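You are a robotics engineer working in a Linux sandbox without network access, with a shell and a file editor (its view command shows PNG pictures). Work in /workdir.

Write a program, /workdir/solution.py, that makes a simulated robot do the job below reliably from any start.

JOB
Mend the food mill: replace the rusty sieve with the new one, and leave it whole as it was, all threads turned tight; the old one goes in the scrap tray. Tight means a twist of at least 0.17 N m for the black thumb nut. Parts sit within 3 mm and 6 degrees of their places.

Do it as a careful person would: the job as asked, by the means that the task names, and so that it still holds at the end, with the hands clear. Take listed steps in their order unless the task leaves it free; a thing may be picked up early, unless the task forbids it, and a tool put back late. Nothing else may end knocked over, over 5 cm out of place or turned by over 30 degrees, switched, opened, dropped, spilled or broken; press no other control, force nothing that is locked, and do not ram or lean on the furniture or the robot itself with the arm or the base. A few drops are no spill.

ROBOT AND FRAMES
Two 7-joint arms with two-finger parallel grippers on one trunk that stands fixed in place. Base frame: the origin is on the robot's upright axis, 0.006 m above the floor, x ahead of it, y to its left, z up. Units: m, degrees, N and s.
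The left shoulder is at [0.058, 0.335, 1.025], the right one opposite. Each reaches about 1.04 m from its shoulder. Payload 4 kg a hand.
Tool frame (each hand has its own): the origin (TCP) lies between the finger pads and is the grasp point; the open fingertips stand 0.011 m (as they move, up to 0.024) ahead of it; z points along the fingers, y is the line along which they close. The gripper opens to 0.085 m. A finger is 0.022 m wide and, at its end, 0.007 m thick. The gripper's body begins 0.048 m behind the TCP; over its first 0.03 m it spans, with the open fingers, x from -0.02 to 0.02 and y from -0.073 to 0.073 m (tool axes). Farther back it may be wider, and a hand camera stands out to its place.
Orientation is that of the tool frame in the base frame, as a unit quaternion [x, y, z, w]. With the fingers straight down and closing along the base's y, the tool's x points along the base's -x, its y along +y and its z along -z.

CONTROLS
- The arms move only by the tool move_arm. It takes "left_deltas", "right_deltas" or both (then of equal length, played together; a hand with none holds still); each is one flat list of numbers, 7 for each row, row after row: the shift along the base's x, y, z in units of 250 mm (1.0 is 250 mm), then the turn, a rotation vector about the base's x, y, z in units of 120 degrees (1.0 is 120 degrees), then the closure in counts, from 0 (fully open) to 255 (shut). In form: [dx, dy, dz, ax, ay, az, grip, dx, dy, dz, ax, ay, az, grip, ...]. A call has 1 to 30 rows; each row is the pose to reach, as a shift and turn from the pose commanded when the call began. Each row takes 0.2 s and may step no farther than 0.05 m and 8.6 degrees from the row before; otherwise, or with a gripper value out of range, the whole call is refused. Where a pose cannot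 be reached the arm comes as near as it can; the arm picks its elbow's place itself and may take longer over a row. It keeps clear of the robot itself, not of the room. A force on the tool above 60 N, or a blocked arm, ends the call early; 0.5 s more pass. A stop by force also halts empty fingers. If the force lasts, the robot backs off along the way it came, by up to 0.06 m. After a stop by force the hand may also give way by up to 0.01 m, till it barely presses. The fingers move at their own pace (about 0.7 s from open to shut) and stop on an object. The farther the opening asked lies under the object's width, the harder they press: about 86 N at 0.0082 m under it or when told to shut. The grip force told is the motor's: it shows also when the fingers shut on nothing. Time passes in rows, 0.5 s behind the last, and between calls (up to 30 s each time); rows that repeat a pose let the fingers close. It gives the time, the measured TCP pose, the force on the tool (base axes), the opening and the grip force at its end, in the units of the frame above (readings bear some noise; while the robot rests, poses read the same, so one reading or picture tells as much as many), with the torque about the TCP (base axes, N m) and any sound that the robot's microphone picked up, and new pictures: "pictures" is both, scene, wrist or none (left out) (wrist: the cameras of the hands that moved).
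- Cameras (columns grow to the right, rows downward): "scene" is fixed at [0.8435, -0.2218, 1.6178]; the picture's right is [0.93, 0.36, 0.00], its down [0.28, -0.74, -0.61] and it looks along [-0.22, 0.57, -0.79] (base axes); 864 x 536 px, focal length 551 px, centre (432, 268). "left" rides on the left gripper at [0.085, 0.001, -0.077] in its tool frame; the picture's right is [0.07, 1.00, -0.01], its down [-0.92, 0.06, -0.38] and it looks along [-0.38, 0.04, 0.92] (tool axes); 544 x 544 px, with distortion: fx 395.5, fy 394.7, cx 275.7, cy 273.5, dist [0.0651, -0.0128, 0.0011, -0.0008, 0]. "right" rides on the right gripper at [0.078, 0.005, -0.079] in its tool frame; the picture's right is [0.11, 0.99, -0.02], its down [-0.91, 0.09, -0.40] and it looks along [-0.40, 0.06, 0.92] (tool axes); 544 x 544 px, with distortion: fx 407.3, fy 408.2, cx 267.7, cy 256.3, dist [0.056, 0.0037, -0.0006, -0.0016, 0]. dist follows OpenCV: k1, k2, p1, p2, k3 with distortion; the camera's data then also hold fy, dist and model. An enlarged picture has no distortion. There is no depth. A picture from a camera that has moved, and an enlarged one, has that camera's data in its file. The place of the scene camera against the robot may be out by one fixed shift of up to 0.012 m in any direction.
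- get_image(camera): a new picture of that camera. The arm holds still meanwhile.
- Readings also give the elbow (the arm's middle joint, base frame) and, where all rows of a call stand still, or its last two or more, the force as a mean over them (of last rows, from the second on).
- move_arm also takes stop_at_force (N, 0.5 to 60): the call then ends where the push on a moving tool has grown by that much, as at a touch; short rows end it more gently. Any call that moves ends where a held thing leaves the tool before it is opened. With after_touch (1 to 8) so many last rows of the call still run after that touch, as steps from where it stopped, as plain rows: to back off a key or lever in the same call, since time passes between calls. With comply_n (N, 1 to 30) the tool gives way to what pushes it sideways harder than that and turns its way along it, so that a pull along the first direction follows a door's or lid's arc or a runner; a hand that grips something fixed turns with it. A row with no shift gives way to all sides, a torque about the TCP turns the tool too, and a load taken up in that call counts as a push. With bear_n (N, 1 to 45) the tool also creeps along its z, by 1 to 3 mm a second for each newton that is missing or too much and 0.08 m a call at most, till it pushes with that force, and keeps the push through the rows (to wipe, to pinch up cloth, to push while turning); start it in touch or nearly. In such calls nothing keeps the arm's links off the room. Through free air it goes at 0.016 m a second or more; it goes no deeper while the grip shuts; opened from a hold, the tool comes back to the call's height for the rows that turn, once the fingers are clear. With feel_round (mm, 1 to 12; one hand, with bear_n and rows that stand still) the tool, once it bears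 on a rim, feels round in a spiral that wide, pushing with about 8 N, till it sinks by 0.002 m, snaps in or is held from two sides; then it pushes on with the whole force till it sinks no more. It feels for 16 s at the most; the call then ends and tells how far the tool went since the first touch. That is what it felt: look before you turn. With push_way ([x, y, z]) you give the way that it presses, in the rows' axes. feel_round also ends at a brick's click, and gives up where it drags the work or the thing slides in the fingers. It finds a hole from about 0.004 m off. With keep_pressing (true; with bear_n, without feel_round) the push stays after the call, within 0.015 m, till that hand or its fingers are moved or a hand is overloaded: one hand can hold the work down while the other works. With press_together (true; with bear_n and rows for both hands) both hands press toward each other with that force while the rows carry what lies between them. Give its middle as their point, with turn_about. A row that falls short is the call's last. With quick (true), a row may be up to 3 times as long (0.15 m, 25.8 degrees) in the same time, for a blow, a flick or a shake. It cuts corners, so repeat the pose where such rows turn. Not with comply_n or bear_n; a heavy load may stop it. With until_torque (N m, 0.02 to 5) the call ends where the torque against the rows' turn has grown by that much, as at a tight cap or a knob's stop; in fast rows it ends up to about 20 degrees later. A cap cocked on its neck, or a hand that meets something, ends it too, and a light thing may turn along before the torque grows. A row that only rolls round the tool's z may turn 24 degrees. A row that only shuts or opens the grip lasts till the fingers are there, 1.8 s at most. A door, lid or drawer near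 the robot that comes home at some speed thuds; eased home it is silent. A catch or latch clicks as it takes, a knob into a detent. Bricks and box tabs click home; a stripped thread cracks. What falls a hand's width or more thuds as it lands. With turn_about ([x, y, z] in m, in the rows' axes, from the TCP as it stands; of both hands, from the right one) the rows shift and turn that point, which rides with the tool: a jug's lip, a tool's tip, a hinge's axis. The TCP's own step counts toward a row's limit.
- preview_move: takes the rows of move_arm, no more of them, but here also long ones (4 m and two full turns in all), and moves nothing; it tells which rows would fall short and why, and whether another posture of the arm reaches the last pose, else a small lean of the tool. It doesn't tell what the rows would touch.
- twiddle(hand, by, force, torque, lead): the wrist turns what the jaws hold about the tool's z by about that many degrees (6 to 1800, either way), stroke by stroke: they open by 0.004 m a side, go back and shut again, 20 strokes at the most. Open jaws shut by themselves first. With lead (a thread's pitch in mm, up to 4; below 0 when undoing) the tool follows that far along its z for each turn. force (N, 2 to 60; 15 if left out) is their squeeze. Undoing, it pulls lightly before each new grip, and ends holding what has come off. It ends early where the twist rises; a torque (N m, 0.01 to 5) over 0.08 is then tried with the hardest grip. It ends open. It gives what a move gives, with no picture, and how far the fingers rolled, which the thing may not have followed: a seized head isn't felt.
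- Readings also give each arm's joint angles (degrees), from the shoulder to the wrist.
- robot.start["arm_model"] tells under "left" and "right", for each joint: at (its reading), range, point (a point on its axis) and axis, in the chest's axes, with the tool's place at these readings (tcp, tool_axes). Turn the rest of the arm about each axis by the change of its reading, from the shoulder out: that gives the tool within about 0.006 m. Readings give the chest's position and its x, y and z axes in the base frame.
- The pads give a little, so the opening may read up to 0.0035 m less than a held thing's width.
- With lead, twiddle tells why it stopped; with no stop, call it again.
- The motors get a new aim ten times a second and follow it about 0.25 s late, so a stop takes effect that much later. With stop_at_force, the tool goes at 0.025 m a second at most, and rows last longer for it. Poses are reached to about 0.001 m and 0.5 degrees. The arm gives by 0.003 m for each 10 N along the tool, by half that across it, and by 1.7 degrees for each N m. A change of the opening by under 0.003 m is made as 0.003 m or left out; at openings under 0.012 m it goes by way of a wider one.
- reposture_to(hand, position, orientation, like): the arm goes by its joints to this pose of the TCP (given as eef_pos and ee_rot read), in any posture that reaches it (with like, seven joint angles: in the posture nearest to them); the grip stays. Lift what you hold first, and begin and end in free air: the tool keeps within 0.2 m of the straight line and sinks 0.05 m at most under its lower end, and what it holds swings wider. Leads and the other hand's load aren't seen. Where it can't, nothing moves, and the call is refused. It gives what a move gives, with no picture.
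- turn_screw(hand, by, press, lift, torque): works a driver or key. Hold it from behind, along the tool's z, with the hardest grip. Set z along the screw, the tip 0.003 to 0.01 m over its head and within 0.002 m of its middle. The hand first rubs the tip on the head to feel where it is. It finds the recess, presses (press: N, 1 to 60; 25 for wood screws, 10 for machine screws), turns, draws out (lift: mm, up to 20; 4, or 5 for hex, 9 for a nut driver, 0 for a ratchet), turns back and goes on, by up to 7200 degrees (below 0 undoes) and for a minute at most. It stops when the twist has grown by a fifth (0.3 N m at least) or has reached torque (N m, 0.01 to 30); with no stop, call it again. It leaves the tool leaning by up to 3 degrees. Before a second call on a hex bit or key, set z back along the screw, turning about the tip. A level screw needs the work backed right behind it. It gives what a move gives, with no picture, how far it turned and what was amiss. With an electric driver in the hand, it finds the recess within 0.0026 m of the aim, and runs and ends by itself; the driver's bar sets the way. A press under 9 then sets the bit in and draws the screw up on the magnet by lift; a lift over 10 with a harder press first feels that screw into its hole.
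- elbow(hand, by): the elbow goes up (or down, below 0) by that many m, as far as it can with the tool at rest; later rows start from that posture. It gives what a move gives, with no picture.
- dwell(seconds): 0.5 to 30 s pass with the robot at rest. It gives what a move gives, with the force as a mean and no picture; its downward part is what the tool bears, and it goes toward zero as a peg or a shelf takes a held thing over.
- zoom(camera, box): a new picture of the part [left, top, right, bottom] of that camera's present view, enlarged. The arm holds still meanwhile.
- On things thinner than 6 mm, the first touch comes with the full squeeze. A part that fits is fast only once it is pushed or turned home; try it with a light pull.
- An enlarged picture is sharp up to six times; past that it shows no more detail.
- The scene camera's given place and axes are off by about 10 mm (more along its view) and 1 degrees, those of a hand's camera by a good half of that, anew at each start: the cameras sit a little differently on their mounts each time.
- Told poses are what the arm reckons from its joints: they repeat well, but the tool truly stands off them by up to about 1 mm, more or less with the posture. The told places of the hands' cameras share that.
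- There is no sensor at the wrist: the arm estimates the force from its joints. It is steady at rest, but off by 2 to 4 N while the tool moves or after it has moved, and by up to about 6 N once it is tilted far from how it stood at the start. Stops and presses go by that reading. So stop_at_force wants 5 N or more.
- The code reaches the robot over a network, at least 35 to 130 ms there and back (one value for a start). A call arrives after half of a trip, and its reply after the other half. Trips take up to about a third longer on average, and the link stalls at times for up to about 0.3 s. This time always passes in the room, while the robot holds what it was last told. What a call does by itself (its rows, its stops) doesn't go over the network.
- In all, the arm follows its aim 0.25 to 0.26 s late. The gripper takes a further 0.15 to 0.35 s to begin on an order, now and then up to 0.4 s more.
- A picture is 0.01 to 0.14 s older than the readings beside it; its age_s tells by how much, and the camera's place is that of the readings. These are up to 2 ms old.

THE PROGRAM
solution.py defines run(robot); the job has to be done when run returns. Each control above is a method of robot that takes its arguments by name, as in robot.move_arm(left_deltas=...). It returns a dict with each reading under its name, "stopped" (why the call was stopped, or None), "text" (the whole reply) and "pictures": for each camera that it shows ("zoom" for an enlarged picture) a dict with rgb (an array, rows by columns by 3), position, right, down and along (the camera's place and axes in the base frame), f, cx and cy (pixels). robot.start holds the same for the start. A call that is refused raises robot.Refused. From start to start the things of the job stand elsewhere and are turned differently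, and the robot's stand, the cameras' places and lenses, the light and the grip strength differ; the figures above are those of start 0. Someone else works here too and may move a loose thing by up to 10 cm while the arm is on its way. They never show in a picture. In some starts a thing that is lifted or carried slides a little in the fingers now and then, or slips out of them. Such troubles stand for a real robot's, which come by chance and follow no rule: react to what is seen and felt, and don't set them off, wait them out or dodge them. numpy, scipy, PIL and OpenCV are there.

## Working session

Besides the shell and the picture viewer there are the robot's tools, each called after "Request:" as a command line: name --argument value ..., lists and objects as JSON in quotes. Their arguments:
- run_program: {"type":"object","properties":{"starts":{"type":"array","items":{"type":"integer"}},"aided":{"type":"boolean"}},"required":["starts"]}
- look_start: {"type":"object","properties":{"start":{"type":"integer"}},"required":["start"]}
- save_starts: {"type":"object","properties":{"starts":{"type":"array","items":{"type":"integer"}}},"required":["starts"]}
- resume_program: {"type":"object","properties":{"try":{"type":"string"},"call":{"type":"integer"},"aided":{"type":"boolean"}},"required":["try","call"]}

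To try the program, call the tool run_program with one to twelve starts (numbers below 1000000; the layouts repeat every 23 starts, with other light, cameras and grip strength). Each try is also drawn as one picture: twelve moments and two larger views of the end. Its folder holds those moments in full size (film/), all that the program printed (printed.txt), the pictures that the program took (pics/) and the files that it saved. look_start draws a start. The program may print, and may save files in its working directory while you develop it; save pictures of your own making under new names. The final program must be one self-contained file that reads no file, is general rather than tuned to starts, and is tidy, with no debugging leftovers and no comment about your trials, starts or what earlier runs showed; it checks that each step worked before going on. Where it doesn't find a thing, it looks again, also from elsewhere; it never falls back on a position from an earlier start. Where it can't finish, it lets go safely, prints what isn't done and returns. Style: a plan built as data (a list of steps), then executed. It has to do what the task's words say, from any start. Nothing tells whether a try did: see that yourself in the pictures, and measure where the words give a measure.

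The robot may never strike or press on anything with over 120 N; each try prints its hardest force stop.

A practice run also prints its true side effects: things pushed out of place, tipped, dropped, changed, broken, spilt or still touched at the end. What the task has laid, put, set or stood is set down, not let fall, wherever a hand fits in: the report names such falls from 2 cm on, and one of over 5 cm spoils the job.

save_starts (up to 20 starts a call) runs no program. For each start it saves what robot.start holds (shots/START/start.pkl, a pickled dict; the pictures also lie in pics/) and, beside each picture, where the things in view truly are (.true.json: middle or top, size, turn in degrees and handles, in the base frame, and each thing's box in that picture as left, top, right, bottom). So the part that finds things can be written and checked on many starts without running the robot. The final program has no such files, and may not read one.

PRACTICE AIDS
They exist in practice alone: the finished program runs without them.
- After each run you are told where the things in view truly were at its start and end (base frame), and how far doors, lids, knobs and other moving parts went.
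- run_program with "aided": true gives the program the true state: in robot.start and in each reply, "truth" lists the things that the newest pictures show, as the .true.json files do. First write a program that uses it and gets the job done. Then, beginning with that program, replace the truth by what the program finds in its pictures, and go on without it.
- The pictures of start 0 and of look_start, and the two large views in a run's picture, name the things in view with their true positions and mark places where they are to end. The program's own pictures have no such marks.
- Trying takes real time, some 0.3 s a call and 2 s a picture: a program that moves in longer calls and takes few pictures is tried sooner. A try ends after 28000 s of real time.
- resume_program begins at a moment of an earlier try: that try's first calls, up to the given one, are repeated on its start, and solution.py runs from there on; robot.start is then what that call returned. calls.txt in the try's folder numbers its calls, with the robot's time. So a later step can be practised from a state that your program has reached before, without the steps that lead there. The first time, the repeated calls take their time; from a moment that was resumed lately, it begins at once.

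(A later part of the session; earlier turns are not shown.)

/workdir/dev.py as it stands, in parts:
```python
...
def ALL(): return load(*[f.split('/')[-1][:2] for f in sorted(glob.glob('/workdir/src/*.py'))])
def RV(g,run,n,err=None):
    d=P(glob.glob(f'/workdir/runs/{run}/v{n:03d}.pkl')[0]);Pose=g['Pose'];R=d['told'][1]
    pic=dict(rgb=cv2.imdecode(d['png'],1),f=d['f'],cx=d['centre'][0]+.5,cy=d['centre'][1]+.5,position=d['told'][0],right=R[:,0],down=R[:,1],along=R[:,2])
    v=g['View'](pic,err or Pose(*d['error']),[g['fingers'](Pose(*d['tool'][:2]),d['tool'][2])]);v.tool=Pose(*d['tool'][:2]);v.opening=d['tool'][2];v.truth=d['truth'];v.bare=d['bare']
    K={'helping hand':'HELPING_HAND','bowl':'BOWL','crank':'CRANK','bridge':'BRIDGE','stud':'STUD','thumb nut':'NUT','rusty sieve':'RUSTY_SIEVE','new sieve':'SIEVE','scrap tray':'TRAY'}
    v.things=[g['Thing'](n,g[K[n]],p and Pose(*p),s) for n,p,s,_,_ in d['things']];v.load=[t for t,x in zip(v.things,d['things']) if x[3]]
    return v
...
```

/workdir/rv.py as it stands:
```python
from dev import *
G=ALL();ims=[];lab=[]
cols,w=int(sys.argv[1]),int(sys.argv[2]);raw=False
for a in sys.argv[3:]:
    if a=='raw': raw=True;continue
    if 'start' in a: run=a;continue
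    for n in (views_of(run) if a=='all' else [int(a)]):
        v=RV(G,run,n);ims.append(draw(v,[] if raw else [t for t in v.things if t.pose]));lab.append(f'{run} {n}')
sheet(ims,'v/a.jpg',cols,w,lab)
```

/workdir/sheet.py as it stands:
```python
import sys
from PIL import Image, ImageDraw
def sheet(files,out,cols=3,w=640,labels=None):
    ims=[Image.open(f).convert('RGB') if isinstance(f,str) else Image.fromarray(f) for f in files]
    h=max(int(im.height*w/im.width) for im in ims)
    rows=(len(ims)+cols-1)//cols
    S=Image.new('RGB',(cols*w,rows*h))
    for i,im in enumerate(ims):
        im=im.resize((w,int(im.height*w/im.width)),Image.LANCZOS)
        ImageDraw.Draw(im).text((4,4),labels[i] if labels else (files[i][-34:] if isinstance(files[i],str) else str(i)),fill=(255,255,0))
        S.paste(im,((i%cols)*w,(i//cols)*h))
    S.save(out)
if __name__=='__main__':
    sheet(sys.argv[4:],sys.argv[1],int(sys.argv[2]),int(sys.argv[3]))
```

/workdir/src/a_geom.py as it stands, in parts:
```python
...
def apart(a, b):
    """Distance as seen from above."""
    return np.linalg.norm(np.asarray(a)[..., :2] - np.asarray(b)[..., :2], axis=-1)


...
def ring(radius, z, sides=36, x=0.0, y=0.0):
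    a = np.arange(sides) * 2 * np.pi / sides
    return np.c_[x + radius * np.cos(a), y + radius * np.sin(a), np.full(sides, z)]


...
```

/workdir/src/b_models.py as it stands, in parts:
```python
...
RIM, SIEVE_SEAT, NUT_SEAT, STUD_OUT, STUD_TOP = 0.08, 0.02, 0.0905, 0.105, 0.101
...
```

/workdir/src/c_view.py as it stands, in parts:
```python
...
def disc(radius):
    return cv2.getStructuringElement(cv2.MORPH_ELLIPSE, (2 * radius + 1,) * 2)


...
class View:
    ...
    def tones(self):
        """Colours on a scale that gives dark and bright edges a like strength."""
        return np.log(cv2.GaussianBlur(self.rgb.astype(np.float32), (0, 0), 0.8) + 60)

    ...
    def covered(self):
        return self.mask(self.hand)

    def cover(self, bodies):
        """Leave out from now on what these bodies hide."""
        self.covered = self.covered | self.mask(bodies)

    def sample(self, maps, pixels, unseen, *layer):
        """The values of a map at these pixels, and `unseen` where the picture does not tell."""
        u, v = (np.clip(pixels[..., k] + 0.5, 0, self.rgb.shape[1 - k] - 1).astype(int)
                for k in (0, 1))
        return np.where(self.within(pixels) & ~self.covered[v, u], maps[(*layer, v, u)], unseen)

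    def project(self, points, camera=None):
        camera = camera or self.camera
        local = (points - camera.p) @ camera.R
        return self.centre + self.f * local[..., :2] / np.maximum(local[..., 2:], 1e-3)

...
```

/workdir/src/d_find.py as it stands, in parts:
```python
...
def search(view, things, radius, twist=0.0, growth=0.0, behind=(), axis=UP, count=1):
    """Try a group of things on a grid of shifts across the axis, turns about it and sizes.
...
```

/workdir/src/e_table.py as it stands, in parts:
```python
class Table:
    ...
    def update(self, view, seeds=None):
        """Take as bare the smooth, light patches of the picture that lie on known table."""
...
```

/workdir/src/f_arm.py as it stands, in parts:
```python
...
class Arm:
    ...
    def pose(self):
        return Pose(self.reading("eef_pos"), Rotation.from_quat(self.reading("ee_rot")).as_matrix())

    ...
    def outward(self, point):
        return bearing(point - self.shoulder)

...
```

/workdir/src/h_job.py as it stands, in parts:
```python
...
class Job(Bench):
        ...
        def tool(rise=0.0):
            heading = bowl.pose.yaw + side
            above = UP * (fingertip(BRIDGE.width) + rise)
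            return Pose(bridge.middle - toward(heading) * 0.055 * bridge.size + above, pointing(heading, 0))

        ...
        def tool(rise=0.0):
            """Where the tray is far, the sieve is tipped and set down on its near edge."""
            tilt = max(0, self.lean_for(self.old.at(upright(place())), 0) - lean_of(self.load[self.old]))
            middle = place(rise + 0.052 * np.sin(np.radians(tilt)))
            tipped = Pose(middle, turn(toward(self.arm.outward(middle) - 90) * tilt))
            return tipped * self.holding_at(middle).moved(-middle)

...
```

```bash
cd /workdir && cat src/c_view.py src/d_find.py src/e_table.py; cat dbg.py mk.sh sm.py ed.py
```

```text
# ---------------------------------------------------------------------------------- pictures

def disc(radius):
    return cv2.getStructuringElement(cv2.MORPH_ELLIPSE, (2 * radius + 1,) * 2)


def told_camera(picture):
    axes = np.array([picture["right"], picture["down"], picture["along"]], float).T
    return Pose(picture["position"], Rotation.from_matrix(axes).as_matrix())


class View:
    """An undistorted picture; `error` is the camera's true pose relative to its told one."""

    def __init__(self, picture, error=Pose(), hand=()):
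        self.rgb, self.f = picture["rgb"], picture["f"]
        self.centre = np.array([picture["cx"], picture["cy"]]) - 0.5
        self.told, self.error, self.hand = told_camera(picture), error, list(hand)

    @property
    def camera(self):
        return self.told * self.error

    def tones(self):
        """Colours on a scale that gives dark and bright edges a like strength."""
        return np.log(cv2.GaussianBlur(self.rgb.astype(np.float32), (0, 0), 0.8) + 60)

    def slopes(self):
        return [cv2.Scharr(self.tones, -1, dx, 1 - dx, scale=1 / 32) for dx in (1, 0)]

    def grain(self):
        return max(0.002, float(np.median(np.linalg.norm(np.dstack(self.slopes), axis=2))))

    @functools.lru_cache(maxsize=6)
    def edge_maps(self, blur):
        """For each of twelve directions, how well an edge across it shows near each pixel."""
        gx, gy = self.slopes
        xx, xy, yy = (gx * gx).sum(2), (gx * gy).sum(2), (gy * gy).sum(2)
        strength = np.sqrt(np.hypot(xx - yy, 2 * xy))
        direction = np.arctan2(2 * xy, xx - yy) / 2
        crest = (strength / (cv2.dilate(strength, np.ones((3, 3))) + 1e-6)) ** 2
        worth = crest * strength ** 2 / (strength ** 2 + (6 * self.grain) ** 2)
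        maps = [worth * np.cos(direction - np.float32(k * np.pi / 12)) ** 16 for k in range(12)]
        return np.array([cv2.GaussianBlur(cv2.dilate(m, disc(blur)), (0, 0), 0.4 + blur / 2)
                         for m in maps])

    def colours(self):
        """For each colour that marks a thing, how well each pixel shows it."""
        red, green, blue = np.log(np.exp(self.tones) - 50).transpose(2, 0, 1)
        ramps = {"red": (red - green, 0.55, 0.85), "blue": (blue - red, -0.1, 0.25),
                 "green": (green - np.maximum(red, blue), 0.05, 0.2),
                 "rust": (np.minimum(2 * (red - green), red - blue), 0.6, 1.0),
                 "dotted": (self.edge_maps(2).max(0) * (red - blue < 0.6), 0.3, 0.7)}
        maps = {name: np.clip((value - low) / (high - low), 0, 1)
                for name, (value, low, high) in ramps.items()}
        return {**maps, "any": np.ones_like(red), "bare": (1 - maps["dotted"]) * (1 - maps["green"])}

    def mask(self, bodies):
        """The pixels that these bodies cover."""
        mask = np.zeros(self.rgb.shape[:2], np.uint8)
        for body in bodies:
            for shape in body.shapes:
                pixels = np.clip(self.project(body.outward(shape.corners)), -2e4, 2e4)
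                cv2.fillConvexPoly(mask, cv2.convexHull(pixels.astype(np.int32)), 1)
        return mask > 0

    def covered(self):
        return self.mask(self.hand)

    def cover(self, bodies):
        """Leave out from now on what these bodies hide."""
        self.covered = self.covered | self.mask(bodies)

    def sample(self, maps, pixels, unseen, *layer):
        """The values of a map at these pixels, and `unseen` where the picture does not tell."""
        u, v = (np.clip(pixels[..., k] + 0.5, 0, self.rgb.shape[1 - k] - 1).astype(int)
                for k in (0, 1))
        return np.where(self.within(pixels) & ~self.covered[v, u], maps[(*layer, v, u)], unseen)

    def project(self, points, camera=None):
        camera = camera or self.camera
        local = (points - camera.p) @ camera.R
        return self.centre + self.f * local[..., :2] / np.maximum(local[..., 2:], 1e-3)

    def ray(self, pixels):
        flat = (np.asarray(pixels, float) - self.centre) / self.f
        return unit(np.concatenate([flat, np.ones_like(flat[..., :1])], -1) @ self.camera.R.T)

    def on_level(self, pixels, z):
        ray, eye = self.ray(pixels), self.camera.p
        return eye + ray * (z - eye[2]) / np.minimum(ray[..., 2:], -1e-3)

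    def within(self, pixels, margin=2):
        u, v, (rows, columns) = pixels[..., 0], pixels[..., 1], self.rgb.shape[:2]
        return (u >= margin) & (v >= margin) & (u < columns - 1 - margin) & (v < rows - 1 - margin)

    def normals(self, points, tangents, camera=None):
        along = unit(self.project(points + 0.0002 * tangents, camera) - self.project(points, camera))
        return np.stack([along[..., 1], -along[..., 0]], axis=-1)

    def crossings(self, pixels, normals, span):
        """Offsets and worths of the edges met along each normal, within span pixels."""
        steps = np.arange(-span - 0.5, span + 0.75, 0.5)
        grid = (pixels[:, None] + steps[:, None] * normals[:, None]).astype(np.float32)
        gx, gy = (cv2.remap(g, grid, None, cv2.INTER_CUBIC) for g in self.slopes)
        light = np.exp(cv2.remap(self.tones, grid, None, cv2.INTER_CUBIC))
        nx, ny = normals[:, None, :1], normals[:, None, 1:]
        across = np.linalg.norm(gx * nx + gy * ny, axis=2)[:, 1:-1]
        aslant = np.linalg.norm(gx * ny - gy * nx, axis=2)[:, 1:-1]
        linear = np.linalg.norm((gx * nx + gy * ny) * light, axis=2)
        before, here, after = linear[:, :-2], linear[:, 1:-1], linear[:, 2:]
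        peak = ((here > before) & (here >= after) & (across > 2.5 * self.grain)
                & (aslant < 0.3 * across + self.grain))
        bend = np.minimum(before - 2 * here + after, -1e-9)
        offsets = steps[1:-1] + np.clip(0.25 * (before - after) / bend, -0.25, 0.25)
        return offsets, peak * across / (across + 10 * self.grain)


def fit(views, build, spreads, spans=(6, 3, 2), behind=(), calibrate=False):
    """Move the bodies that build(x) gives till their edges lie on those of the pictures.

    x starts at zero and is expected to stay within about `spreads`. With calibrate, its last
    six values correct the camera's pose. Returns x and, for each body, how many of its edge
    points should show and the share of them that the pictures confirm.
    """
    spreads = np.array(spreads, float)

    def state(x):
        change = Pose().moved(x[-6:-3], x[-3:]) if calibrate else Pose()
        return build(x), [view.camera * change for view in views]

    def match(x, span):
        bodies, cameras = state(x)
        matches = []
        for (i, view), (j, body) in itertools.product(enumerate(views), enumerate(bodies)):
            local, tangents = body.edges(cameras[i].p, [*bodies, *behind, *view.hand])
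            pixels = view.project(body.outward(local), cameras[i])
            keep = view.within(pixels, 3)
            if keep.any():
                local, pixels, tangents = local[keep], pixels[keep], tangents[keep]
                normals = view.normals(body.outward(local), tangents @ body.pose.R.T, cameras[i])
                matches.append((i, j, local, pixels, normals, *view.crossings(pixels, normals, span)))
        return matches

    def travel(x, matches):
        bodies, cameras = state(x)
        return np.concatenate([
            ((views[i].project(bodies[j].outward(local), cameras[i]) - pixels) * normals).sum(1)
            for i, j, local, pixels, normals, _, _ in matches])

    x = np.zeros(len(spreads))
    for span in spans:
        matches = match(x, span)
        if not matches:
            break
        offsets, worths = (np.vstack([m[k] for m in matches]) for k in (5, 6))
        rates = np.array([travel(x + 0.01 * step, matches) for step in np.diag(spreads)]).T / 0.01
        rows, change = np.arange(len(offsets)), np.zeros(len(x))
        for width in span * np.array([0.7, 0.6, 0.5, 0.4, 0.35, 0.3]):
            weights = worths * np.exp(-0.5 * ((offsets - (rates @ change)[:, None]) / width) ** 2)
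            best = weights.argmax(1)
            weighted = rates.T * weights[rows, best] * 0.15 / width ** 2
            change = np.linalg.solve(weighted @ rates + np.eye(len(x)),
                                     weighted @ offsets[rows, best] - x / spreads)
        x = x + change * spreads
    confirmed, visible = np.zeros((2, len(build(x))))
    for _, j, _, _, _, offsets, worths in match(x, 2):
        confirmed[j] += ((worths > 0) & (np.abs(offsets) < 1.1)).any(1).sum()
        visible[j] += len(offsets)
    return x, visible, confirmed / np.maximum(visible, 12)


def steps_within(span, step):
    count = int(np.ceil(span / step))
    return np.linspace(-span, span, 2 * count + 1)


def regrouped(things, pivot, shift=(0, 0, 0), vector=(0, 0, 0), growth=0.0):
    """The things turned and enlarged about the pivot as one, then shifted."""
    R = turn(vector)
    return [thing.at(Pose(pivot + shift + R @ (thing.pose.p - pivot) * (1 + growth),
                          R @ thing.pose.R), thing.size * (1 + growth)) for thing in things]


def outline(things, eye, behind=()):
    """Points and tangents of the edges that show from the eye."""
    edges = [thing.edges(eye, [*things, *behind]) for thing in things]
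    return (np.vstack([thing.outward(points) for thing, (points, _) in zip(things, edges)]),
            np.vstack([tangents @ thing.pose.R.T for thing, (_, tangents) in zip(things, edges)]))


def centre_of(thing):
    return thing.outward(thing.shapes[0].points.mean(0))


def colour_match(view, things, shifts=np.zeros((1, 3))):
    """How well the marks of the things show their colours, for each shift."""
    matches = [view.sample(view.colours[colour], view.project(thing.outward(points) + shifts[:, None]),
                           0.3).mean(1)
               for thing in things for colour, points in thing.kind.marks.items()]
    return np.prod(np.array(matches) + 0.02, axis=0) ** (1 / len(matches)) if matches else 1.0


def search(view, things, radius, twist=0.0, growth=0.0, behind=(), axis=UP, count=1):
    """Try a group of things on a grid of shifts across the axis, turns about it and sizes.

    Returns the likeliest groups, each narrowed down on ever finer grids.
    """
    pivot, eye = centre_of(things[0]), view.camera.p
    extent = np.linalg.norm(outline(things, eye)[0] - pivot, axis=1).max()
    pixel = np.linalg.norm(pivot - eye) / view.f
    step = max(1.5 * pixel, min(radius / 5, extent / 5, 0.009) / (1 if twist else 2.5))
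    across = np.linalg.svd([axis])[2][1:]
    grid = np.array(list(itertools.product(steps_within(radius, step), repeat=2)))
    shifts = grid[np.hypot(*grid.T) <= radius + step / 2] @ across
    angles, factors = steps_within(twist, np.degrees(step / extent)), steps_within(growth, step / extent)
    maps = view.edge_maps(int(np.ceil(0.6 * step / pixel)))
    scores = np.zeros((len(angles), len(factors), len(shifts)))
    for rows, angle in zip(scores, angles):
        group = regrouped(things, pivot, vector=axis * angle)
        points, tangents = outline(group, eye, behind if radius < 0.03 else ())
        if len(points):
            few = np.linspace(0, len(points) - 1, 40 + 30 * len(things)).astype(int)
            layers = np.round(bearing(view.normals(points[few], tangents[few]).T) / 15) % 12
            for row, factor in zip(rows, factors):
                places = points[few] + (points[few] - pivot) * factor + shifts[:, None]
                row[:] = view.sample(maps, view.project(places), 0.2, layers.astype(int)).mean(1)
            rows *= 0.1 + colour_match(view, group, shifts)
    found = []
    for _ in range(count):
        a, f, s = np.unravel_index(scores.argmax(), scores.shape)
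        group = regrouped(things, pivot, shifts[s], axis * angles[a], factors[f])
        if step > 2.5 * pixel:
            slack = 2 * step / extent
            group, = search(view, group, 2 * step, min(twist, np.degrees(slack)),
                            min(growth, 1.5 * slack), behind, axis)
        found.append(group)
        scores[..., np.linalg.norm(shifts - shifts[s], axis=1) < extent / 2] = 0
    return found


def freedom(shift=0.0, rise=0.0, tilt=0.0, twist=0.0, growth=0.0):
    return np.array([shift, shift, rise, tilt, tilt, twist, growth])


def refine(views, things, together, each=None, behind=(), calibrate=False, spans=(4, 2, 2)):
    """Fit things that may move as one group and, within it, each by itself.

    Returns them at their new poses, each with the share of its edges that was confirmed.
    """
    spreads = np.array([together, *(each or [freedom()] * len(things))])
    free, pivot = spreads > 0, centre_of(things[0])

    def build(x):
        values = np.zeros(spreads.shape)
        values[free] = x[:free.sum()]
        whole, *own = values
        parts = [regrouped([thing], centre_of(thing), v[:3], v[3:6], v[6])[0]
                 for thing, v in zip(things, own)]
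        return regrouped(parts, pivot, whole[:3], whole[3:6], whole[6])

    camera = [0.005] * 3 + [0.5] * 3 if calibrate else []
    x, counts, shares = fit(views, build, [*spreads[free], *camera], spans, behind, calibrate)
    for view in views if calibrate else ():
        view.error = view.error * Pose().moved(x[-6:-3], x[-3:])
    fitted = build(x)
    for thing, count, share in zip(fitted, counts, shares):
        thing.visible, thing.share = count, share
    return fitted


def credit(things):
    return np.average([thing.share for thing in things],
                      weights=[thing.visible + 1e-6 for thing in things])


def locate(view, things, radius, twist=0.0, growth=0.0, behind=(), each=None):
    """The group of things as it stands within radius of where it is expected, or None."""
    together = freedom(shift=0.003, twist=3 * (twist > 0), growth=0.02 * (growth > 0))
    near = radius < 0.05
    groups = search(view, things, radius, twist, growth, behind, count=1 if near else 3)
    pivot = centre_of(groups[0][0])
    if growth:
        groups += [regrouped(groups[0], pivot, growth=by) for by in (-0.06, -0.03, 0.03, 0.06)]
    beside = [regrouped(groups[0], pivot, by) for by in (*ring(0.005, 0, 6), *ring(0.01, 0, 12))]
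    best, least = None, min(things[0].kind.sure, 0.5 if near else 1.0)
    for starts in ([things] * near + groups, beside * (radius > 0.01)):
        for group in starts:
            if colour_match(view, group) > (0.2 if near else 0.42):
                group = refine([view], group, together, each, behind)
                if credit(group) > least:
                    best, least = group, credit(group) + 0.02
        if best:
            break
    return best


def has_stayed(before, after, points):
    """Whether what shows at these points has kept its place rather than gone with the camera."""
    was = before.sample(before.tones.mean(2), before.project(points), np.nan)
    now = [after.sample(after.tones.mean(2), view.project(points), np.nan) for view in (after, before)]
    stayed, followed = np.abs(now - was)
    return np.nanmean(followed - stayed) > 0


def calibrate(views, pixels, group, keys):
    """Find how the hand's camera truly sits, and where the group of things then stands.

    `pixels` tells for each view where it shows the points `keys` of the group's first thing.
    """
    pivot = centre_of(group[0])
    spreads = np.r_[freedom(0.03, 0.03, 0, 5, 0.1), [0.006] * 3, [0.6] * 3]

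    def state(x):
        x = x * spreads
        return regrouped(group, pivot, x[:3], x[3:6], x[6]), Pose().moved(x[7:10], x[10:])

    def misfit(x):
        things, error = state(x)
        return np.r_[x, np.ravel([view.project(things[0].outward(keys), view.told * error)
                                  for view in views]) - np.ravel(pixels)]

    things, error = state(least_squares(misfit, np.zeros(len(spreads))).x)
    for view in views:
        view.error = error
    return things


class Table:
    """A map of where the table's top has been seen to be bare."""

    CELL = 0.005

    def __init__(self, middle):
        offsets = steps_within(0.8, self.CELL)
        self.cells = middle + np.dstack([*np.meshgrid(offsets, offsets, indexing="ij"),
                                         np.zeros((len(offsets),) * 2)])
        self.height, self.bare = middle[2], np.zeros(self.cells.shape[:2], bool)

    def update(self, view, seeds=None):
        """Take as bare the smooth, light patches of the picture that lie on known table."""
        slope = np.linalg.norm(np.dstack(view.slopes), axis=2)
        sharp = cv2.morphologyEx(slope, cv2.MORPH_TOPHAT, np.ones((9, 9)))
        pixels, known = view.project(self.cells), self.bare if seeds is None else seeds
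        light = np.exp(view.tones).mean(2) - 60
        usual = view.sample(light, pixels[known], 0)
        if not usual.any():
            return
        smooth = (sharp < 0.006 + 2.5 * view.grain) & (light > 0.35 * np.median(usual[usual > 0]))
        cores, count = ndimage.label(cv2.erode((smooth & ~view.covered).astype(np.uint8), disc(4)))
        labels = view.sample(cv2.dilate(cores.astype(np.int16), disc(5)), pixels, -1)
        seen = labels >= 0
        votes = np.bincount(labels[known & (labels > 0)], minlength=count + 1)
        sizes = np.bincount(labels[seen], minlength=count + 1)
        table = votes > (np.maximum(0.4 * sizes, 20) if seeds is None else votes.max() - 1)
        self.bare[seen] = table[labels[seen]]

    def depth(self, region, points):
        """How deep these points lie within a region of the map."""
        index = np.round((points - self.cells[0, 0])[..., :2] / self.CELL).astype(int)
        rows, columns = np.moveaxis(np.clip(index, 0, len(region) - 1), -1, 0)
        return ndimage.distance_transform_edt(region)[rows, columns] * self.CELL

    def margin(self, points):
        """How far the table is bare round these points."""
        return self.depth(self.bare, points)

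    def beyond(self, view):
        """The pixels that are far from any bare part of the table."""
        pixels = np.dstack(np.indices(view.rgb.shape[:2])[::-1])
        return self.depth(~self.bare, view.on_level(pixels, self.height)) > 0.05




# ======== dev wrapper
import pickle,sys,os,glob,time,traceback
def _mm(v): return '('+' '.join('%.1f'%x for x in np.array(v)*1000)+')'
class _Spy:
    def __init__(s,r): s.r=r;s.n=0;s.start=r.start;s.Refused=r.Refused;s.clock=r.start.get('clock');s.job=None;s.last=None;s.truth=r.start.get('truth')
    def __getattr__(s,name):
        f=getattr(s.r,name)
        def g(**k):
            try: r=f(**k)
            except s.Refused as e: _log('REFUSED',name,e);raise
            s.n+=1;s.last=name;s.clock=r.get('clock',s.clock)
            if name in('zoom','get_image'): s.truth=r.get('truth')
            extra=[l for l in r['text'].split('\n') if l and not l.startswith(('left','right','chest','clock','zoom','pictures','truth'))]
            if extra and name not in('zoom','get_image'): _log('    !!',name,' | '.join(extra)[:260])
            return r
        return g
_S=None;_L=None
def _log(*a):
    global _L
    _L=_L or open('log.txt','w');print('%d %.0f'%(_S.n,_S.clock or 0),*a,file=_L,flush=True)
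def _state(a):
    return a.side[0]+' p%s e%s r%.1f F%s Tz%.2f w%.1f g%.0f j%s'%(_mm(a.pose.p),_mm(a.pose.p-a.aim.p),np.linalg.norm(turn_between(a.pose.R,a.aim.R)),a.reading('ft_force').round(0).astype(int).tolist(),a.reading('torque')[2],a.opening*1000,a.reading('grip_force'),a.reading('joint angles').round().astype(int).tolist())
def _wrap(cls,name,fn):
    f=getattr(cls,name)
    def g(s,*a,**k):
        r=f(s,*a,**k);fn(s,r,a,k);return r
    setattr(cls,name,g)
_wrap(Arm,'send',lambda s,r,a,k:a[0] and _log('   ',sys._getframe(2).f_code.co_name,len(a[0]),_state(s)))
_wrap(Arm,'raise_elbow',lambda s,r,a,k:_S.last=='elbow' and _log('    elbow 0',_state(s)))
_wrap(Arm,'reposture',lambda s,r,a,k:_log('    repo',_mm(s.pose.p-a[0].p),_state(s)))
def _things(j): return [(t.name,t.pose and (t.pose.p,t.pose.R),t.size,t in j.load,t in j.mill) for t in j.things]
def _save(s,v,a,k):
    v.n=_S.n;_log('  view')
    pickle.dump(dict(png=cv2.imencode('.png',v.rgb)[1],f=v.f,centre=v.centre,told=(v.told.p,v.told.R),error=(v.error.p,v.error.R),tool=(s.pose.p,s.pose.R,s.opening),things=_things(_S.job),truth=_S.truth,bare=_S.job.table and np.packbits(_S.job.table.bare)),open('v%03d.pkl'%_S.n,'wb'))
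_wrap(Arm,'view',_save)
_N={'bridge':('blue mill bridge',(0,0,0.085)),'thumb nut':('black thumb nut',(0,0,0.01)),'rusty sieve':('rusty sieve',(0,0,0.012)),'new sieve':('new sieve',(0,0,0.012)),'crank':('mill crank',(0.03,0,0.1128))}
def _note(s,r,a,k):
    for t in a[1]:
        if t.pose and t.share:
            e=''
            if _S.truth and t.name in _N:
                c=[(t.outward(_N[t.name][1])-x['centre'],x) for x in _S.truth if x['name']==_N[t.name][0]]
                if c: d,x=min(c,key=lambda c:np.linalg.norm(c[0]));e=' err%s true yaw %s tilt %s'%(_mm(d),x['yaw'],x.get('tilt'))
            _log('  seen',t.name,_mm(t.pose.p),'yaw %.1f tilt %.1f size %.3f share %.2f'%(t.pose.yaw,t.pose.tilt,t.size,t.share)+e)
_wrap(Bench,'note',_note)
_wrap(Bench,'sight',lambda s,r,a,k:r or _log('  NOT SIGHTED',a[1].name))
for _n in('look','hold'): _wrap(Bench,_n,lambda s,r,a,k:[_log('  held',t.name,_mm(p(UP*t.kind.grip*t.size)),p.axis.round(3)) for t,p in s.load.items()])
_wrap(Job,'inspect_nut',lambda s,r,a,k:_log('  nut height %.2f'%(r*1000),_mm(a[0].pose.p),'off stud',_mm(a[0].pose.p-s.seat_on(a[1])),[(x['centre'],x['yaw']) for x in _S.truth or [] if 'nut' in x['name']]))
_loc=locate
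def locate(v,th,*a,**k):
    r=_loc(v,th,*a,**k)
    if th[0].name=='stud': _log('  stud',r and (_mm(r[0].pose.p-th[0].pose.p),round(float(r[0].share),2)))
    return r
_wrap(Job,'twist_let_go',lambda s,r,a,k:_log('  twist %.2f'%r,'z %.1f'%(1000*(a[0].pose.p[2]-s.seat_on(s.studs[0])[2]))))
_wrap(Job,'measure_mill',lambda s,r,a,k:_log('  cam',_mm(s.arm.camera_error.p),turn_between(np.eye(3),s.arm.camera_error.R).round(2)))
_wrap(Job,'comes_off',lambda s,r,a,k:_log('  off',r))
_ti=Trouble.__init__
def _tinit(s,*a): _ti(s,*a);_log('TROUBLE',*a)
Trouble.__init__=_tinit
def _dump(j,i):
    def P(p): return p and (p.p,p.R)
    pickle.dump(dict(step=i,n=_S.n,start=_S.start,side=j.arm.side,aim=P(j.arm.aim),told=P(j.arm.told),asked=j.arm.asked,err=P(j.arm.camera_error),helper=(P(j.helper.aim),P(j.helper.told),j.helper.asked,j.helper.reply,P(j.rest)),reply=j.arm.reply,things=_things(j),
      load=[(j.things.index(t),P(p)) for t,p in j.load.items()],table=(j.table.cells,j.table.bare,j.table.height),rest={k:v for k,v in vars(j).items() if isinstance(v,(float,int,bool,np.ndarray))}),open('state%d.pkl'%i,'wb'))
def _restore(j,d):
    j.arm=a=[a for a in j.arms if a.side==d['side']][0];a.aim=Pose(*d['aim']);a.told=Pose(*d.get('told',d['aim']));a.asked=d['asked'];a.camera_error=Pose(*d['err']);a.reply=d['reply']
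    j.helper=h=[b for b in j.arms if b is not a][0];x=d['helper'];h.aim=Pose(*x[0]);h.told=Pose(*x[1]);h.asked=x[2];h.reply=x[3];j.rest=Pose(*x[4])
    for t,x in zip(j.things,d['things']): t.pose=x[1] and Pose(*x[1]);t.size=x[2]
    j.mill=[t for t,x in zip(j.things,d['things']) if x[4]];j.load={j.things[i]:Pose(*p) for i,p in d['load']}
    j.table=Table(np.zeros(3));j.table.cells,j.table.bare,j.table.height=d['table'];vars(j).update(d['rest']);_S.n=d['n']
_run=run
def run(robot):
    global _S
    _S=_Spy(robot);d=None
    if RESUME: d=pickle.load(open('/workdir/runs/'+RESUME,'rb'));_S.start=d['start']
    def init(s,r,a,k):
        _S.job=s
        if d:_restore(s,d)
    _wrap(Job,'__init__',init)
    def mk(i,title,f):
        def g(j,*a):
            if j.table and not os.path.exists('state%d.pkl'%i): _dump(j,i)
            _log('STEP',i,title,'real %.0f'%(time.time()-t0));return f(j,*a)
        return g
    t0=time.time()
    PLAN[:]=[(t,mk(i,t,f),*a) for i,(t,f,*a) in enumerate(PLAN)][d['step'] if d else 0:LAST]
    try: _run(_S)
    except Exception: _log(traceback.format_exc());print(traceback.format_exc()[-500:])
    _log('END real %.0f'%(time.time()-t0))
#!/bin/bash
# mk.sh final | mk.sh [LAST] [RESUME]
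cd /workdir; cat src/*.py > solution.py
if [ "$1" != final ]; then cat dbg.py >> solution.py; echo "LAST=${1:-None}; RESUME='$2'" >> solution.py; fi
python3 -c "import runpy;runpy.run_path('solution.py')"
# compact summary of whole runs
import sys,re,glob,numpy as np
for d in sorted(glob.glob('runs/'+sys.argv[1]+'*'),key=lambda d:int(d.split('start')[1])):
    J={'l':[],'r':[]};tw=[];h=[];ev=[];low=[];step=0;F=0;end=''
    for l in open(d+'/log.txt'):
        w=l.split()
        if ' STEP ' in l: step=w[3]
        m=re.search(r' ([lr]) p\(.*F(\[.*?\]).* j(\[.*\])',l)
        if m:
            J[m[1]].append(eval(m[3]));f=np.linalg.norm(eval(m[2]))
            if f>F: F=f;Fw=f'{w[0]}{m[1]}/s{step}'
        if w[2:3]==['off']: h[-1]+='-+'[w[3]=='True']
        if w[2:3]==['twist']: tw.append(w[3][1:])
        if w[2:4]==['nut','height']: h.append('%.1f'%float(w[4]));tw.append('|') if int(step)>10 else 0
        if 'NOT SIGHTED' in l and step!='2': ev.append(f'{w[0]}/s{step}?{w[4]}')
        if 'TROUBLE' in l or 'REFUSED' in l or 'Traceback' in l: ev.append(f'{w[0]}/s{step}!')
        if 'heard' in l: ev.append(f'{w[0]}/s{step}:'+l.split('heard:')[1].split('|')[0].strip())
        if w[2:3]==['repo'] and step!='0': ev.append(f'{w[0]}/s{step}repo')
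        if w[2:3]==['seen'] and float(l.split('share ')[1][:4])<0.58 and w[3] not in('stud','bridge'): low.append(f'{w[0]}{w[3][0]}'+l.split('share ')[1][1:4])
        if w[2:3]==['END']: end=w[4]
    print(d[5:],'tw',' '.join(tw),'h',' '.join(h),'F%.0f@%s'%(F,Fw),'ev',' '.join(ev[:14]),'low',' '.join(low[:12]))
import glob
def ed(name,*pairs):
    f=glob.glob(f'/workdir/src/{name}*.py')[0] if not name.endswith('.py') else name;s=open(f).read()
    for a,b in zip(pairs[::2],pairs[1::2]):
        if isinstance(a,tuple):
            i=s.index(a[0]);j=s.index(a[1],i+1) if a[1] else len(s);s=s[:i]+b+s[j:]
        else:
            assert s.count(a)==1,(s.count(a),a);s=s.replace(a,b)
    open(f,'w').write(s)
```

```bash
cd /workdir && grep -n "" runs/034_start107/log.txt | sed -n '/STEP 4/,+75p' | cut -c1-200 | sed 's/ j\[.*//' | tail -n 62; python3 rv.py 2 480 raw 034_start107 62 65
```

```text
73:48 126     grip 1 l p(510.5 547.4 830.1) e(-0.5 -0.1 -0.4) r0.4 F[0, 0, 0] Tz-0.02 w24.1 g44
74:49 131     screw 22 l p(510.3 547.7 831.1) e(-0.7 0.2 -0.1) r0.5 F[0, 3, -1] Tz0.03 w24.1 g43
75:50 132     grip 1 l p(510.5 547.1 831.1) e(-0.5 -0.4 -0.1) r0.2 F[0, 0, 0] Tz0.09 w35.2 g0
76:51 137     screw 22 l p(510.8 546.6 830.9) e(-0.2 -0.9 -0.3) r0.2 F[1, 1, 0] Tz-0.01 w35.2 g0
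77:52 139     grip 1 l p(510.7 547.2 831.1) e(-0.3 -0.3 -0.1) r0.3 F[1, 1, 0] Tz0.04 w24.4 g44
78:53 144     screw 22 l p(510.2 547.8 832.3) e(-0.8 0.3 0.4) r0.9 F[-2, 3, 0] Tz-0.12 w24.4 g44
79:54 145     grip 1 l p(511.5 546.8 832.1) e(0.5 -0.7 0.2) r0.4 F[0, 1, 0] Tz-0.12 w35.2 g0
80:55 150     screw 22 l p(510.5 547.4 831.9) e(-0.5 -0.1 -0.0) r0.4 F[-1, 1, 1] Tz0.12 w35.2 g0
81:56 152     grip 1 l p(510.4 547.3 831.9) e(-0.6 -0.2 -0.0) r0.4 F[-1, 1, 1] Tz0.09 w24.4 g44
82:57 157     screw 22 l p(510.4 547.7 832.7) e(-0.6 0.2 0.1) r0.6 F[0, 3, 0] Tz0.12 w24.4 g45
83:58 158     grip 1 l p(510.5 547.1 832.4) e(-0.5 -0.4 -0.2) r0.3 F[0, 1, 0] Tz0.16 w35.2 g0
84:59 163     screw 22 l p(511.4 546.9 832.3) e(0.4 -0.6 -0.3) r0.4 F[-1, 1, 0] Tz0.02 w35.2 g0
85:60 165     grip 1 l p(510.9 546.9 832.3) e(-0.1 -0.6 -0.3) r0.6 F[-1, 1, 0] Tz0.02 w24.4 g44
86:61 170     screw 22 l p(510.4 547.7 832.9) e(-0.6 0.2 -0.4) r0.5 F[0, 3, 0] Tz0.07 w24.4 g44
87:62 170   view
88:63 171     move 3 l p(510.6 547.4 834.5) e(-0.4 -0.1 -2.3) r0.5 F[1, 1, -7] Tz0.03 w24.4 g44
89:64 172     move 3 l p(511.1 547.0 841.4) e(0.1 -0.5 -0.9) r0.8 F[0, -1, -9] Tz0.04 w24.4 g44
90:65 172   view
91:65 172   held thumb nut (-0.5 -0.1 23.2) [-0.004  0.007 -1.   ]
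92:65 172   off True
93:66 178     !! move_arm stopped in row 21 (right hand): the held thing left the tool; the commanded pose is now the measured one
94:66 178     move 22 l p(418.0 646.2 821.1) e(0.0 0.0 0.0) r0.0 F[1, -1, 4] Tz0.05 w25.2 g68
95:66 178 TROUBLE the arm was stopped: stopped in row 21 (right hand): the held thing left the tool; the commanded pose is now the measured one
96:67 180     move 4 l p(416.2 644.8 845.4) e(-1.8 -1.4 -5.7) r1.0 F[0, 1, -4] Tz0.06 w24.8 g44
97:67 180 STEP 4 take off the first thumb nut real 315
98:68 181     !! move_arm stops so far: 1, the hardest at 70 N | stopped in row 5 (left hand): the force on the tool passed its limit at 70 N (the readings are from after the stop); the commanded pose
99:68 181     move 5 l p(415.2 652.2 824.3) e(0.0 0.0 0.0) r0.0 F[-1, -2, 3] Tz0.06 w24.1 g42
100:68 181 TROUBLE the arm was stopped: stopped in row 5 (left hand): the force on the tool passed its limit at 70 N (the readings are from after the stop); the commanded pose is now the measured one
101:69 183     !! move_arm stops so far: 1, the hardest at 70 N
102:69 183     move 4 l p(414.5 654.1 851.6) e(-0.7 1.9 -2.7) r0.7 F[0, 0, -8] Tz-0.05 w24.4 g42
103:69 183 STEP 4 take off the first thumb nut real 326
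104:70 185     !! move_arm stops so far: 2, the hardest at 74 N | stopped in row 5 (left hand): the force on the tool passed its limit at 74 N (the readings are from after the stop); the commanded pos
105:70 185     move 5 l p(414.2 659.4 824.0) e(0.0 0.0 0.0) r0.0 F[0, 0, -2] Tz-0.07 w24.1 g41
106:70 185 TROUBLE the arm was stopped: stopped in row 5 (left hand): the force on the tool passed its limit at 74 N (the readings are from after the stop); the commanded pose is now the measured one
107:71 187     !! move_arm stops so far: 2, the hardest at 74 N
108:71 187     move 4 l p(414.0 659.1 851.9) e(-0.2 -0.3 -2.1) r0.4 F[0, 0, -6] Tz-0.13 w24.1 g42
109:71 187 STEP 4 take off the first thumb nut real 343
110:72 188     !! move_arm stops so far: 3, the hardest at 89 N | stopped in row 5 (left hand): the force on the tool passed its limit at 89 N (the readings are from after the stop); the commanded pos
111:72 188     move 5 l p(413.4 662.7 823.3) e(0.0 0.0 0.0) r0.0 F[-1, -1, 0] Tz-0.12 w24.1 g41
112:72 188 TROUBLE the arm was stopped: stopped in row 5 (left hand): the force on the tool passed its limit at 89 N (the readings are from after the stop); the commanded pose is now the measured one
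113:73 190     !! move_arm stops so far: 3, the hardest at 89 N
114:73 190     move 4 l p(413.0 664.1 851.7) e(-0.4 1.4 -1.6) r0.6 F[0, 0, -6] Tz0.05 w24.1 g41
115:73 190 STEP 4 take off the first thumb nut real 356
116:74 192     !! move_arm stops so far: 4, the hardest at 93 N | stopped in row 5 (left hand): the force on the tool passed its limit at 93 N (the readings are from after the stop); the commanded pos
117:74 192     move 5 l p(412.3 667.0 823.1) e(0.0 0.0 0.0) r0.0 F[0, -3, -1] Tz-0.04 w24.1 g41
118:74 192 TROUBLE the arm was stopped: stopped in row 5 (left hand): the force on the tool passed its limit at 93 N (the readings are from after the stop); the commanded pose is now the measured one
119:75 193     !! move_arm stops so far: 4, the hardest at 93 N
120:75 193     move 4 l p(412.4 668.3 851.7) e(0.1 1.3 -1.4) r0.7 F[1, 0, -8] Tz-0.06 w24.1 g41
121:75 193 STEP 4 take off the first thumb nut real 372
122:76 195     !! move_arm stops so far: 5, the hardest at 93 N | stopped in row 5 (left hand): the force on the tool passed its limit at 74 N (the readings are from after the stop); the commanded pos
123:76 195     move 5 l p(412.0 673.4 823.1) e(0.0 0.0 0.0) r0.0 F[0, 0, -1] Tz-0.02 w24.1 g41
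124:76 195 TROUBLE the arm was stopped: stopped in row 5 (left hand): the force on the tool passed its limit at 74 N (the readings are from after the stop); the commanded pose is now the measured one
125:77 196     !! move_arm stops so far: 5, the hardest at 93 N
126:77 196     move 4 l p(412.1 674.0 851.4) e(0.1 0.6 -1.7) r0.5 F[0, 0, -7] Tz-0.05 w24.1 g41
127:78 198     !! move_arm stops so far: 6, the hardest at 93 N | stopped in row 5 (left hand): the force on the tool passed its limit at 73 N (the readings are from after the stop); the commanded pos
128:78 198     move 5 l p(412.1 676.2 823.1) e(0.0 0.0 0.0) r0.0 F[-1, -1, 0] Tz0.06 w24.1 g41
129:78 198 TROUBLE the arm was stopped: stopped in row 5 (left hand): the force on the tool passed its limit at 73 N (the readings are from after the stop); the commanded pose is now the measured one
130:79 199     !! move_arm stops so far: 6, the hardest at 93 N
131:79 199     move 4 l p(412.6 676.6 851.1) e(0.5 0.4 -2.0) r0.6 F[0, 1, -8] Tz0.11 w24.1 g42
132:80 201     !! move_arm stops so far: 7, the hardest at 93 N | stopped in row 5 (left hand): the force on the tool passed its limit at 74 N (the readings are from after the stop); the commanded pos
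133:80 201     move 5 l p(412.7 681.8 822.9) e(0.0 0.0 0.0) r0.0 F[0, 0, -2] Tz0.02 w24.1 g41
134:80 201 TROUBLE the arm was stopped: stopped in row 5 (left hand): the force on the tool passed its limit at 74 N (the readings are from after the stop); the commanded pose is now the measured one
```

View /workdir/v/a.jpg

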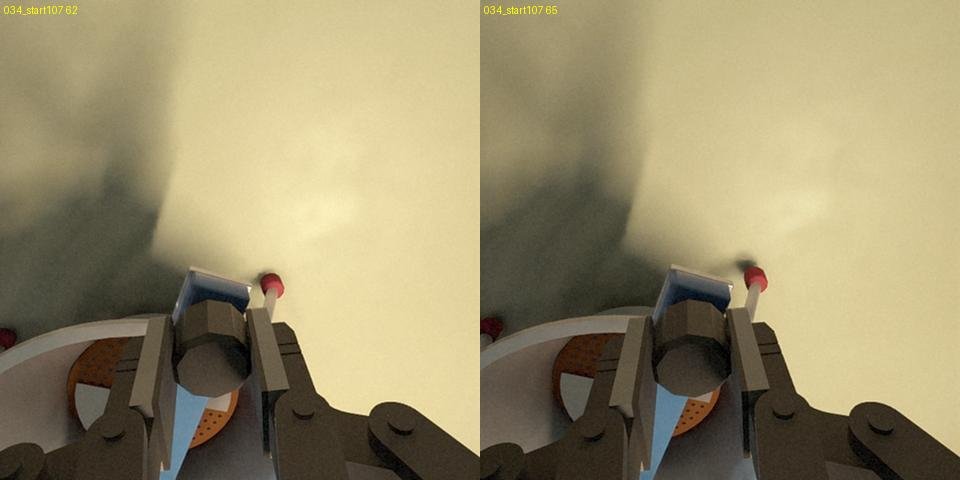

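```bash
cd /workdir && cat dev.py t21.py; ls runs | tr '\n' ' '
```

```text
import glob,pickle,sys,json
import numpy as np,cv2
from sheet import sheet
def load(*names):
    g={}
    for n in names: exec(compile(open(glob.glob(f'/workdir/src/{n}*.py')[0]).read(),n,'exec'),g)
    return g
def P(f): return pickle.load(open(f,'rb'))
def draw(view,bodies,behind=(),k=2,col=(0,255,0),crop=None):
    im=cv2.resize(view.rgb,None,fx=k,fy=k,interpolation=cv2.INTER_CUBIC)
    im=(255*(im/255.)**0.7).astype(np.uint8);allp=[]
    for b in bodies:
        pts,_=b.edges(view.camera.p,[*bodies,*behind,*view.hand])
        for u in view.project(b.outward(pts)):
            u=np.clip((u+0.5)*k-0.5,-5000,5000);allp.append(u)
            cv2.circle(im,(int(round(u[0])),int(round(u[1]))),1,col,-1)
    if crop is not None and allp:
        a=np.array(allp);c=(a.min(0)+a.max(0))/2;h=int((a.max(0)-a.min(0)).max()/2+crop);h=min(h,min(im.shape[:2])//2)
        c=np.clip(c,h,np.array(im.shape[1::-1])-h).astype(int);im=im[c[1]-h:c[1]+h,c[0]-h:c[0]+h]
    return np.ascontiguousarray(im)
def T(tr,name): return [t for t in tr if t['name']==name]
def HV(g,f,err=None):
    pic=P(f);return g['View'](pic,err or g['Pose'](),[g['fingers'](g['Pose'](*pic['tool'][:2]),pic['tool'][2])])
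def mm(v): return (np.array(v)*1000).round(1).tolist()
def ALL(): return load(*[f.split('/')[-1][:2] for f in sorted(glob.glob('/workdir/src/*.py'))])
def RV(g,run,n,err=None):
    d=P(glob.glob(f'/workdir/runs/{run}/v{n:03d}.pkl')[0]);Pose=g['Pose'];R=d['told'][1]
    pic=dict(rgb=cv2.imdecode(d['png'],1),f=d['f'],cx=d['centre'][0]+.5,cy=d['centre'][1]+.5,position=d['told'][0],right=R[:,0],down=R[:,1],along=R[:,2])
    v=g['View'](pic,err or Pose(*d['error']),[g['fingers'](Pose(*d['tool'][:2]),d['tool'][2])]);v.tool=Pose(*d['tool'][:2]);v.opening=d['tool'][2];v.truth=d['truth'];v.bare=d['bare']
    K={'helping hand':'HELPING_HAND','bowl':'BOWL','crank':'CRANK','bridge':'BRIDGE','stud':'STUD','thumb nut':'NUT','rusty sieve':'RUSTY_SIEVE','new sieve':'SIEVE','scrap tray':'TRAY'}
    v.things=[g['Thing'](n,g[K[n]],p and Pose(*p),s) for n,p,s,_,_ in d['things']];v.load=[t for t,x in zip(v.things,d['things']) if x[3]]
    return v
def views_of(run): return [int(f[-7:-4]) for f in sorted(glob.glob(f'/workdir/runs/{run}/v???.pkl'))]
from dev import *
G=ALL();globals().update(G)
import re
for d in sorted(glob.glob('runs/032_*')+glob.glob('runs/027_*')):
    run=d[5:];L=open(d+'/log.txt').read();o=[]
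    for m in re.finditer(r'\n(\d+) \d+   held thumb nut.*\n\d+ \d+     move 2 .*\n(\d+) \d+   view',L):
        a,b=RV(G,run,int(m[1])),RV(G,run,int(m[2]));b.cover(b.load);a.covered=b.covered
        stud=min([t for t in a.things if t.name=='stud'],key=lambda s:apart(s.pose.p,a.tool.p))
        pts=stud.outward(np.vstack([ring(r,RIM,90) for r in np.arange(0.012,0.04,0.001)]))
        was=a.sample(a.tones.mean(2),a.project(pts),np.nan)
        d=np.array([abs(b.sample(b.tones.mean(2),v.project(pts),np.nan)-was) for v in (b,a)]);d=d[:,~np.isnan(d).any(0)]
        o.append('%s n%d stayed %.3f followed %.3f'%(m[1],d.shape[1],*d.mean(1)))
    print(run,' | '.join(o))
003_start22 004_start22 005_start22 006_start22 007_start22 008_start22 009_start22 010_start22 011_start22 012_start22 013_start22 014_start22 015_start16 015_start17 015_start22 015_start8 016_start0 016_start16 016_start22 017_start0 017_start16 017_start17 017_start22 018_start0 018_start16 018_start17 018_start22 019_start0 019_start16 019_start17 019_start22 020_start0 021_start17 022_start1 022_start18 022_start2 022_start3 022_start4 022_start5 023_start5 024_start5 025_start17 025_start5 026_start17 026_start5 027_start1 027_start17 027_start22 027_start5 028_start22 029_start22 030_start22 031_start22 032_start0 032_start1 032_start17 032_start18 032_start3 032_start6 033_start3 034_start102 034_start104 034_start107 034_start108 034_start109 034_start3 
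```

```bash
cd /workdir && cat > t22.py <<'E'
from dev import *
G=ALL();globals().update(G)
import re
def likeness(a,b,pts):
    def fine(v):
        g=v.tones.mean(2);return g-cv2.GaussianBlur(g,(0,0),3)
    was=a.sample(fine(a),a.project(pts),np.nan)
    now=[b.sample(fine(b),v.project(pts),np.nan) for v in (b,a)]
    d=np.array([was,*now]);d=d[:,~np.isnan(d).any(0)]
    return d.shape[1],np.corrcoef(d)[0,1:]
for d in sorted(glob.glob('runs/'+sys.argv[1]+'*')):
    run=d[5:];L=open(d+'/log.txt').read().split('\n');o=[]
    for i,l in enumerate(L):
        w=l.split()
        if w[2:3]==['off']:
            j=i-1
            while ' screw ' not in L[j]: j-=1
            seg=L[j:i];vs=[int(x.split()[0]) for x in seg if x.split()[2]=='view']
            F=[eval(re.search(r'F(\[.*?\])',x)[1])[2] for x in seg if ' F[' in x];Z=[float(re.search(r' p\(\S+ \S+ (\S+)\)',x)[1]) for x in seg if ' F[' in x]
            s='%s%s F%s z%s'%(w[0],'-+'[w[3]=='True'],[f-F[0] for f in F[1:3]],[round(z-Z[0],1) for z in Z[1:3]])
            if len(vs)>=2:
                a,b=RV(G,run,vs[0]),RV(G,run,vs[1])
                stud=min([t for t in a.things if t.name=='stud'],key=lambda s:apart(s.pose.p,a.tool.p))
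                nut=min([t for t in a.things if t.name=='thumb nut'],key=lambda s:apart(s.pose.p,a.tool.p))
                a.cover([nut]);a.covered=b.covered=cv2.dilate(a.covered.astype(np.uint8),disc(6))>0
                pts=stud.outward(np.vstack([ring(r,RIM,180) for r in np.arange(0.012,0.04,0.0005)]))
                n,c=likeness(a,b,pts);s+=' n%d st %.2f fo %.2f'%(n,*c)
            o.append(s)
    print(run,'\n  '+'\n  '.join(o))
E
python3 t22.py 034
```

```text
034_start102 
  54- F[-4, -9] z[1.5, 6.4] n4669 st 0.02 fo 0.74
  61- F[-5, -3] z[1.3, 0.3]
  70- F[-5, -11] z[1.4, 6.2] n4758 st 0.02 fo 0.75
  79- F[-3, -9] z[1.4, 5.5] n4922 st 0.06 fo 0.73
  87+ F[-1, 0] z[4.1, 9.0] n4933 st 0.58 fo 0.03
  123- F[-4, -6] z[1.7, 6.9] n4736 st 0.25 fo 0.75
  132- F[-5, -9] z[1.8, 6.9] n4809 st 0.20 fo 0.68
  141- F[-5, -8] z[2.6, 7.2] n4807 st 0.21 fo 0.73
  149+ F[0, -1] z[3.9, 9.7] n4861 st 0.80 fo 0.18
034_start104 
  60- F[-6, -2] z[1.2, 0.2]
  69- F[-4, -9] z[1.4, 5.9] n4742 st 0.19 fo 0.65
  76- F[-6, -2] z[1.1, 0.2]
  85- F[-5, -9] z[1.6, 5.7] n4926 st 0.17 fo 0.77
  92- F[-6, -2] z[1.2, 0.0]
  100+ F[0, 0] z[4.0, 9.2] n4983 st 0.63 fo -0.10
  134- F[-7, -10] z[2.0, 6.9] n4652 st -0.05 fo 0.84
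  143- F[-5, -9] z[1.8, 5.8] n4735 st -0.11 fo 0.78
  152- F[-5, -9] z[1.6, 5.5] n4811 st 0.13 fo 0.81
  160+ F[0, 0] z[3.2, 9.0] n4828 st 0.80 fo 0.13
034_start107 
  65+ F[-7, -9] z[1.6, 8.5] n4505 st 0.02 fo 0.13
034_start108 
  57- F[-5, -1] z[1.1, 0.1]
  66- F[-5, -11] z[1.4, 5.7] n4683 st 0.13 fo 0.83
  73- F[-5, -1] z[1.3, 0.4]
  80- F[-5, 0] z[1.2, 0.3]
  88+ F[-2, -3] z[3.8, 8.6] n4807 st 0.74 fo 0.14
  123- F[-5, 0] z[1.1, 0.5]
  130- F[-5, 0] z[1.1, 0.5]
  137- F[-5, -2] z[1.3, 0.8]
  144- F[-8, -3] z[0.7, 0.3]
  151- F[-4, -1] z[0.9, 0.4]
  159+ F[-1, -1] z[3.3, 9.0] n4792 st 0.74 fo 0.08
034_start109 
  61- F[-5, 1] z[0.9, 0.0]
  68- F[-5, -2] z[1.0, 0.1]
  75- F[-7, -1] z[0.8, 0.3]
  82- F[-5, 1] z[0.7, 0.2]
  89- F[-6, -1] z[0.9, 0.3]
  97+ F[-3, -1] z[3.3, 9.8] n5043 st 0.70 fo 0.01
  131- F[-3, 1] z[0.8, -0.1]
  138- F[-4, 1] z[1.2, 0.5]
  147- F[-4, -7] z[1.3, 7.3] n5080 st -0.11 fo 0.57
  154- F[-3, 1] z[1.0, 0.2]
  161- F[-4, -1] z[1.3, 0.5]
  169+ F[1, 1] z[3.6, 9.6] n5223 st 0.88 fo -0.09
034_start3 
  58- F[-4, -6] z[1.4, 6.9] n5039 st -0.04 fo 0.05
  67- F[-4, -8] z[1.4, 6.7] n5122 st -0.02 fo 0.03
  76- F[-6, -10] z[1.4, 6.4] n5219 st -0.04 fo 0.02
  85- F[-3, -8] z[1.5, 7.0] n5335 st -0.04 fo -0.04
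  94- F[-7, -9] z[2.3, 7.3] n5390 st -0.04 fo -0.04
  102+ F[0, 0] z[4.6, 9.6] n5443 st 0.34 fo 0.07
```

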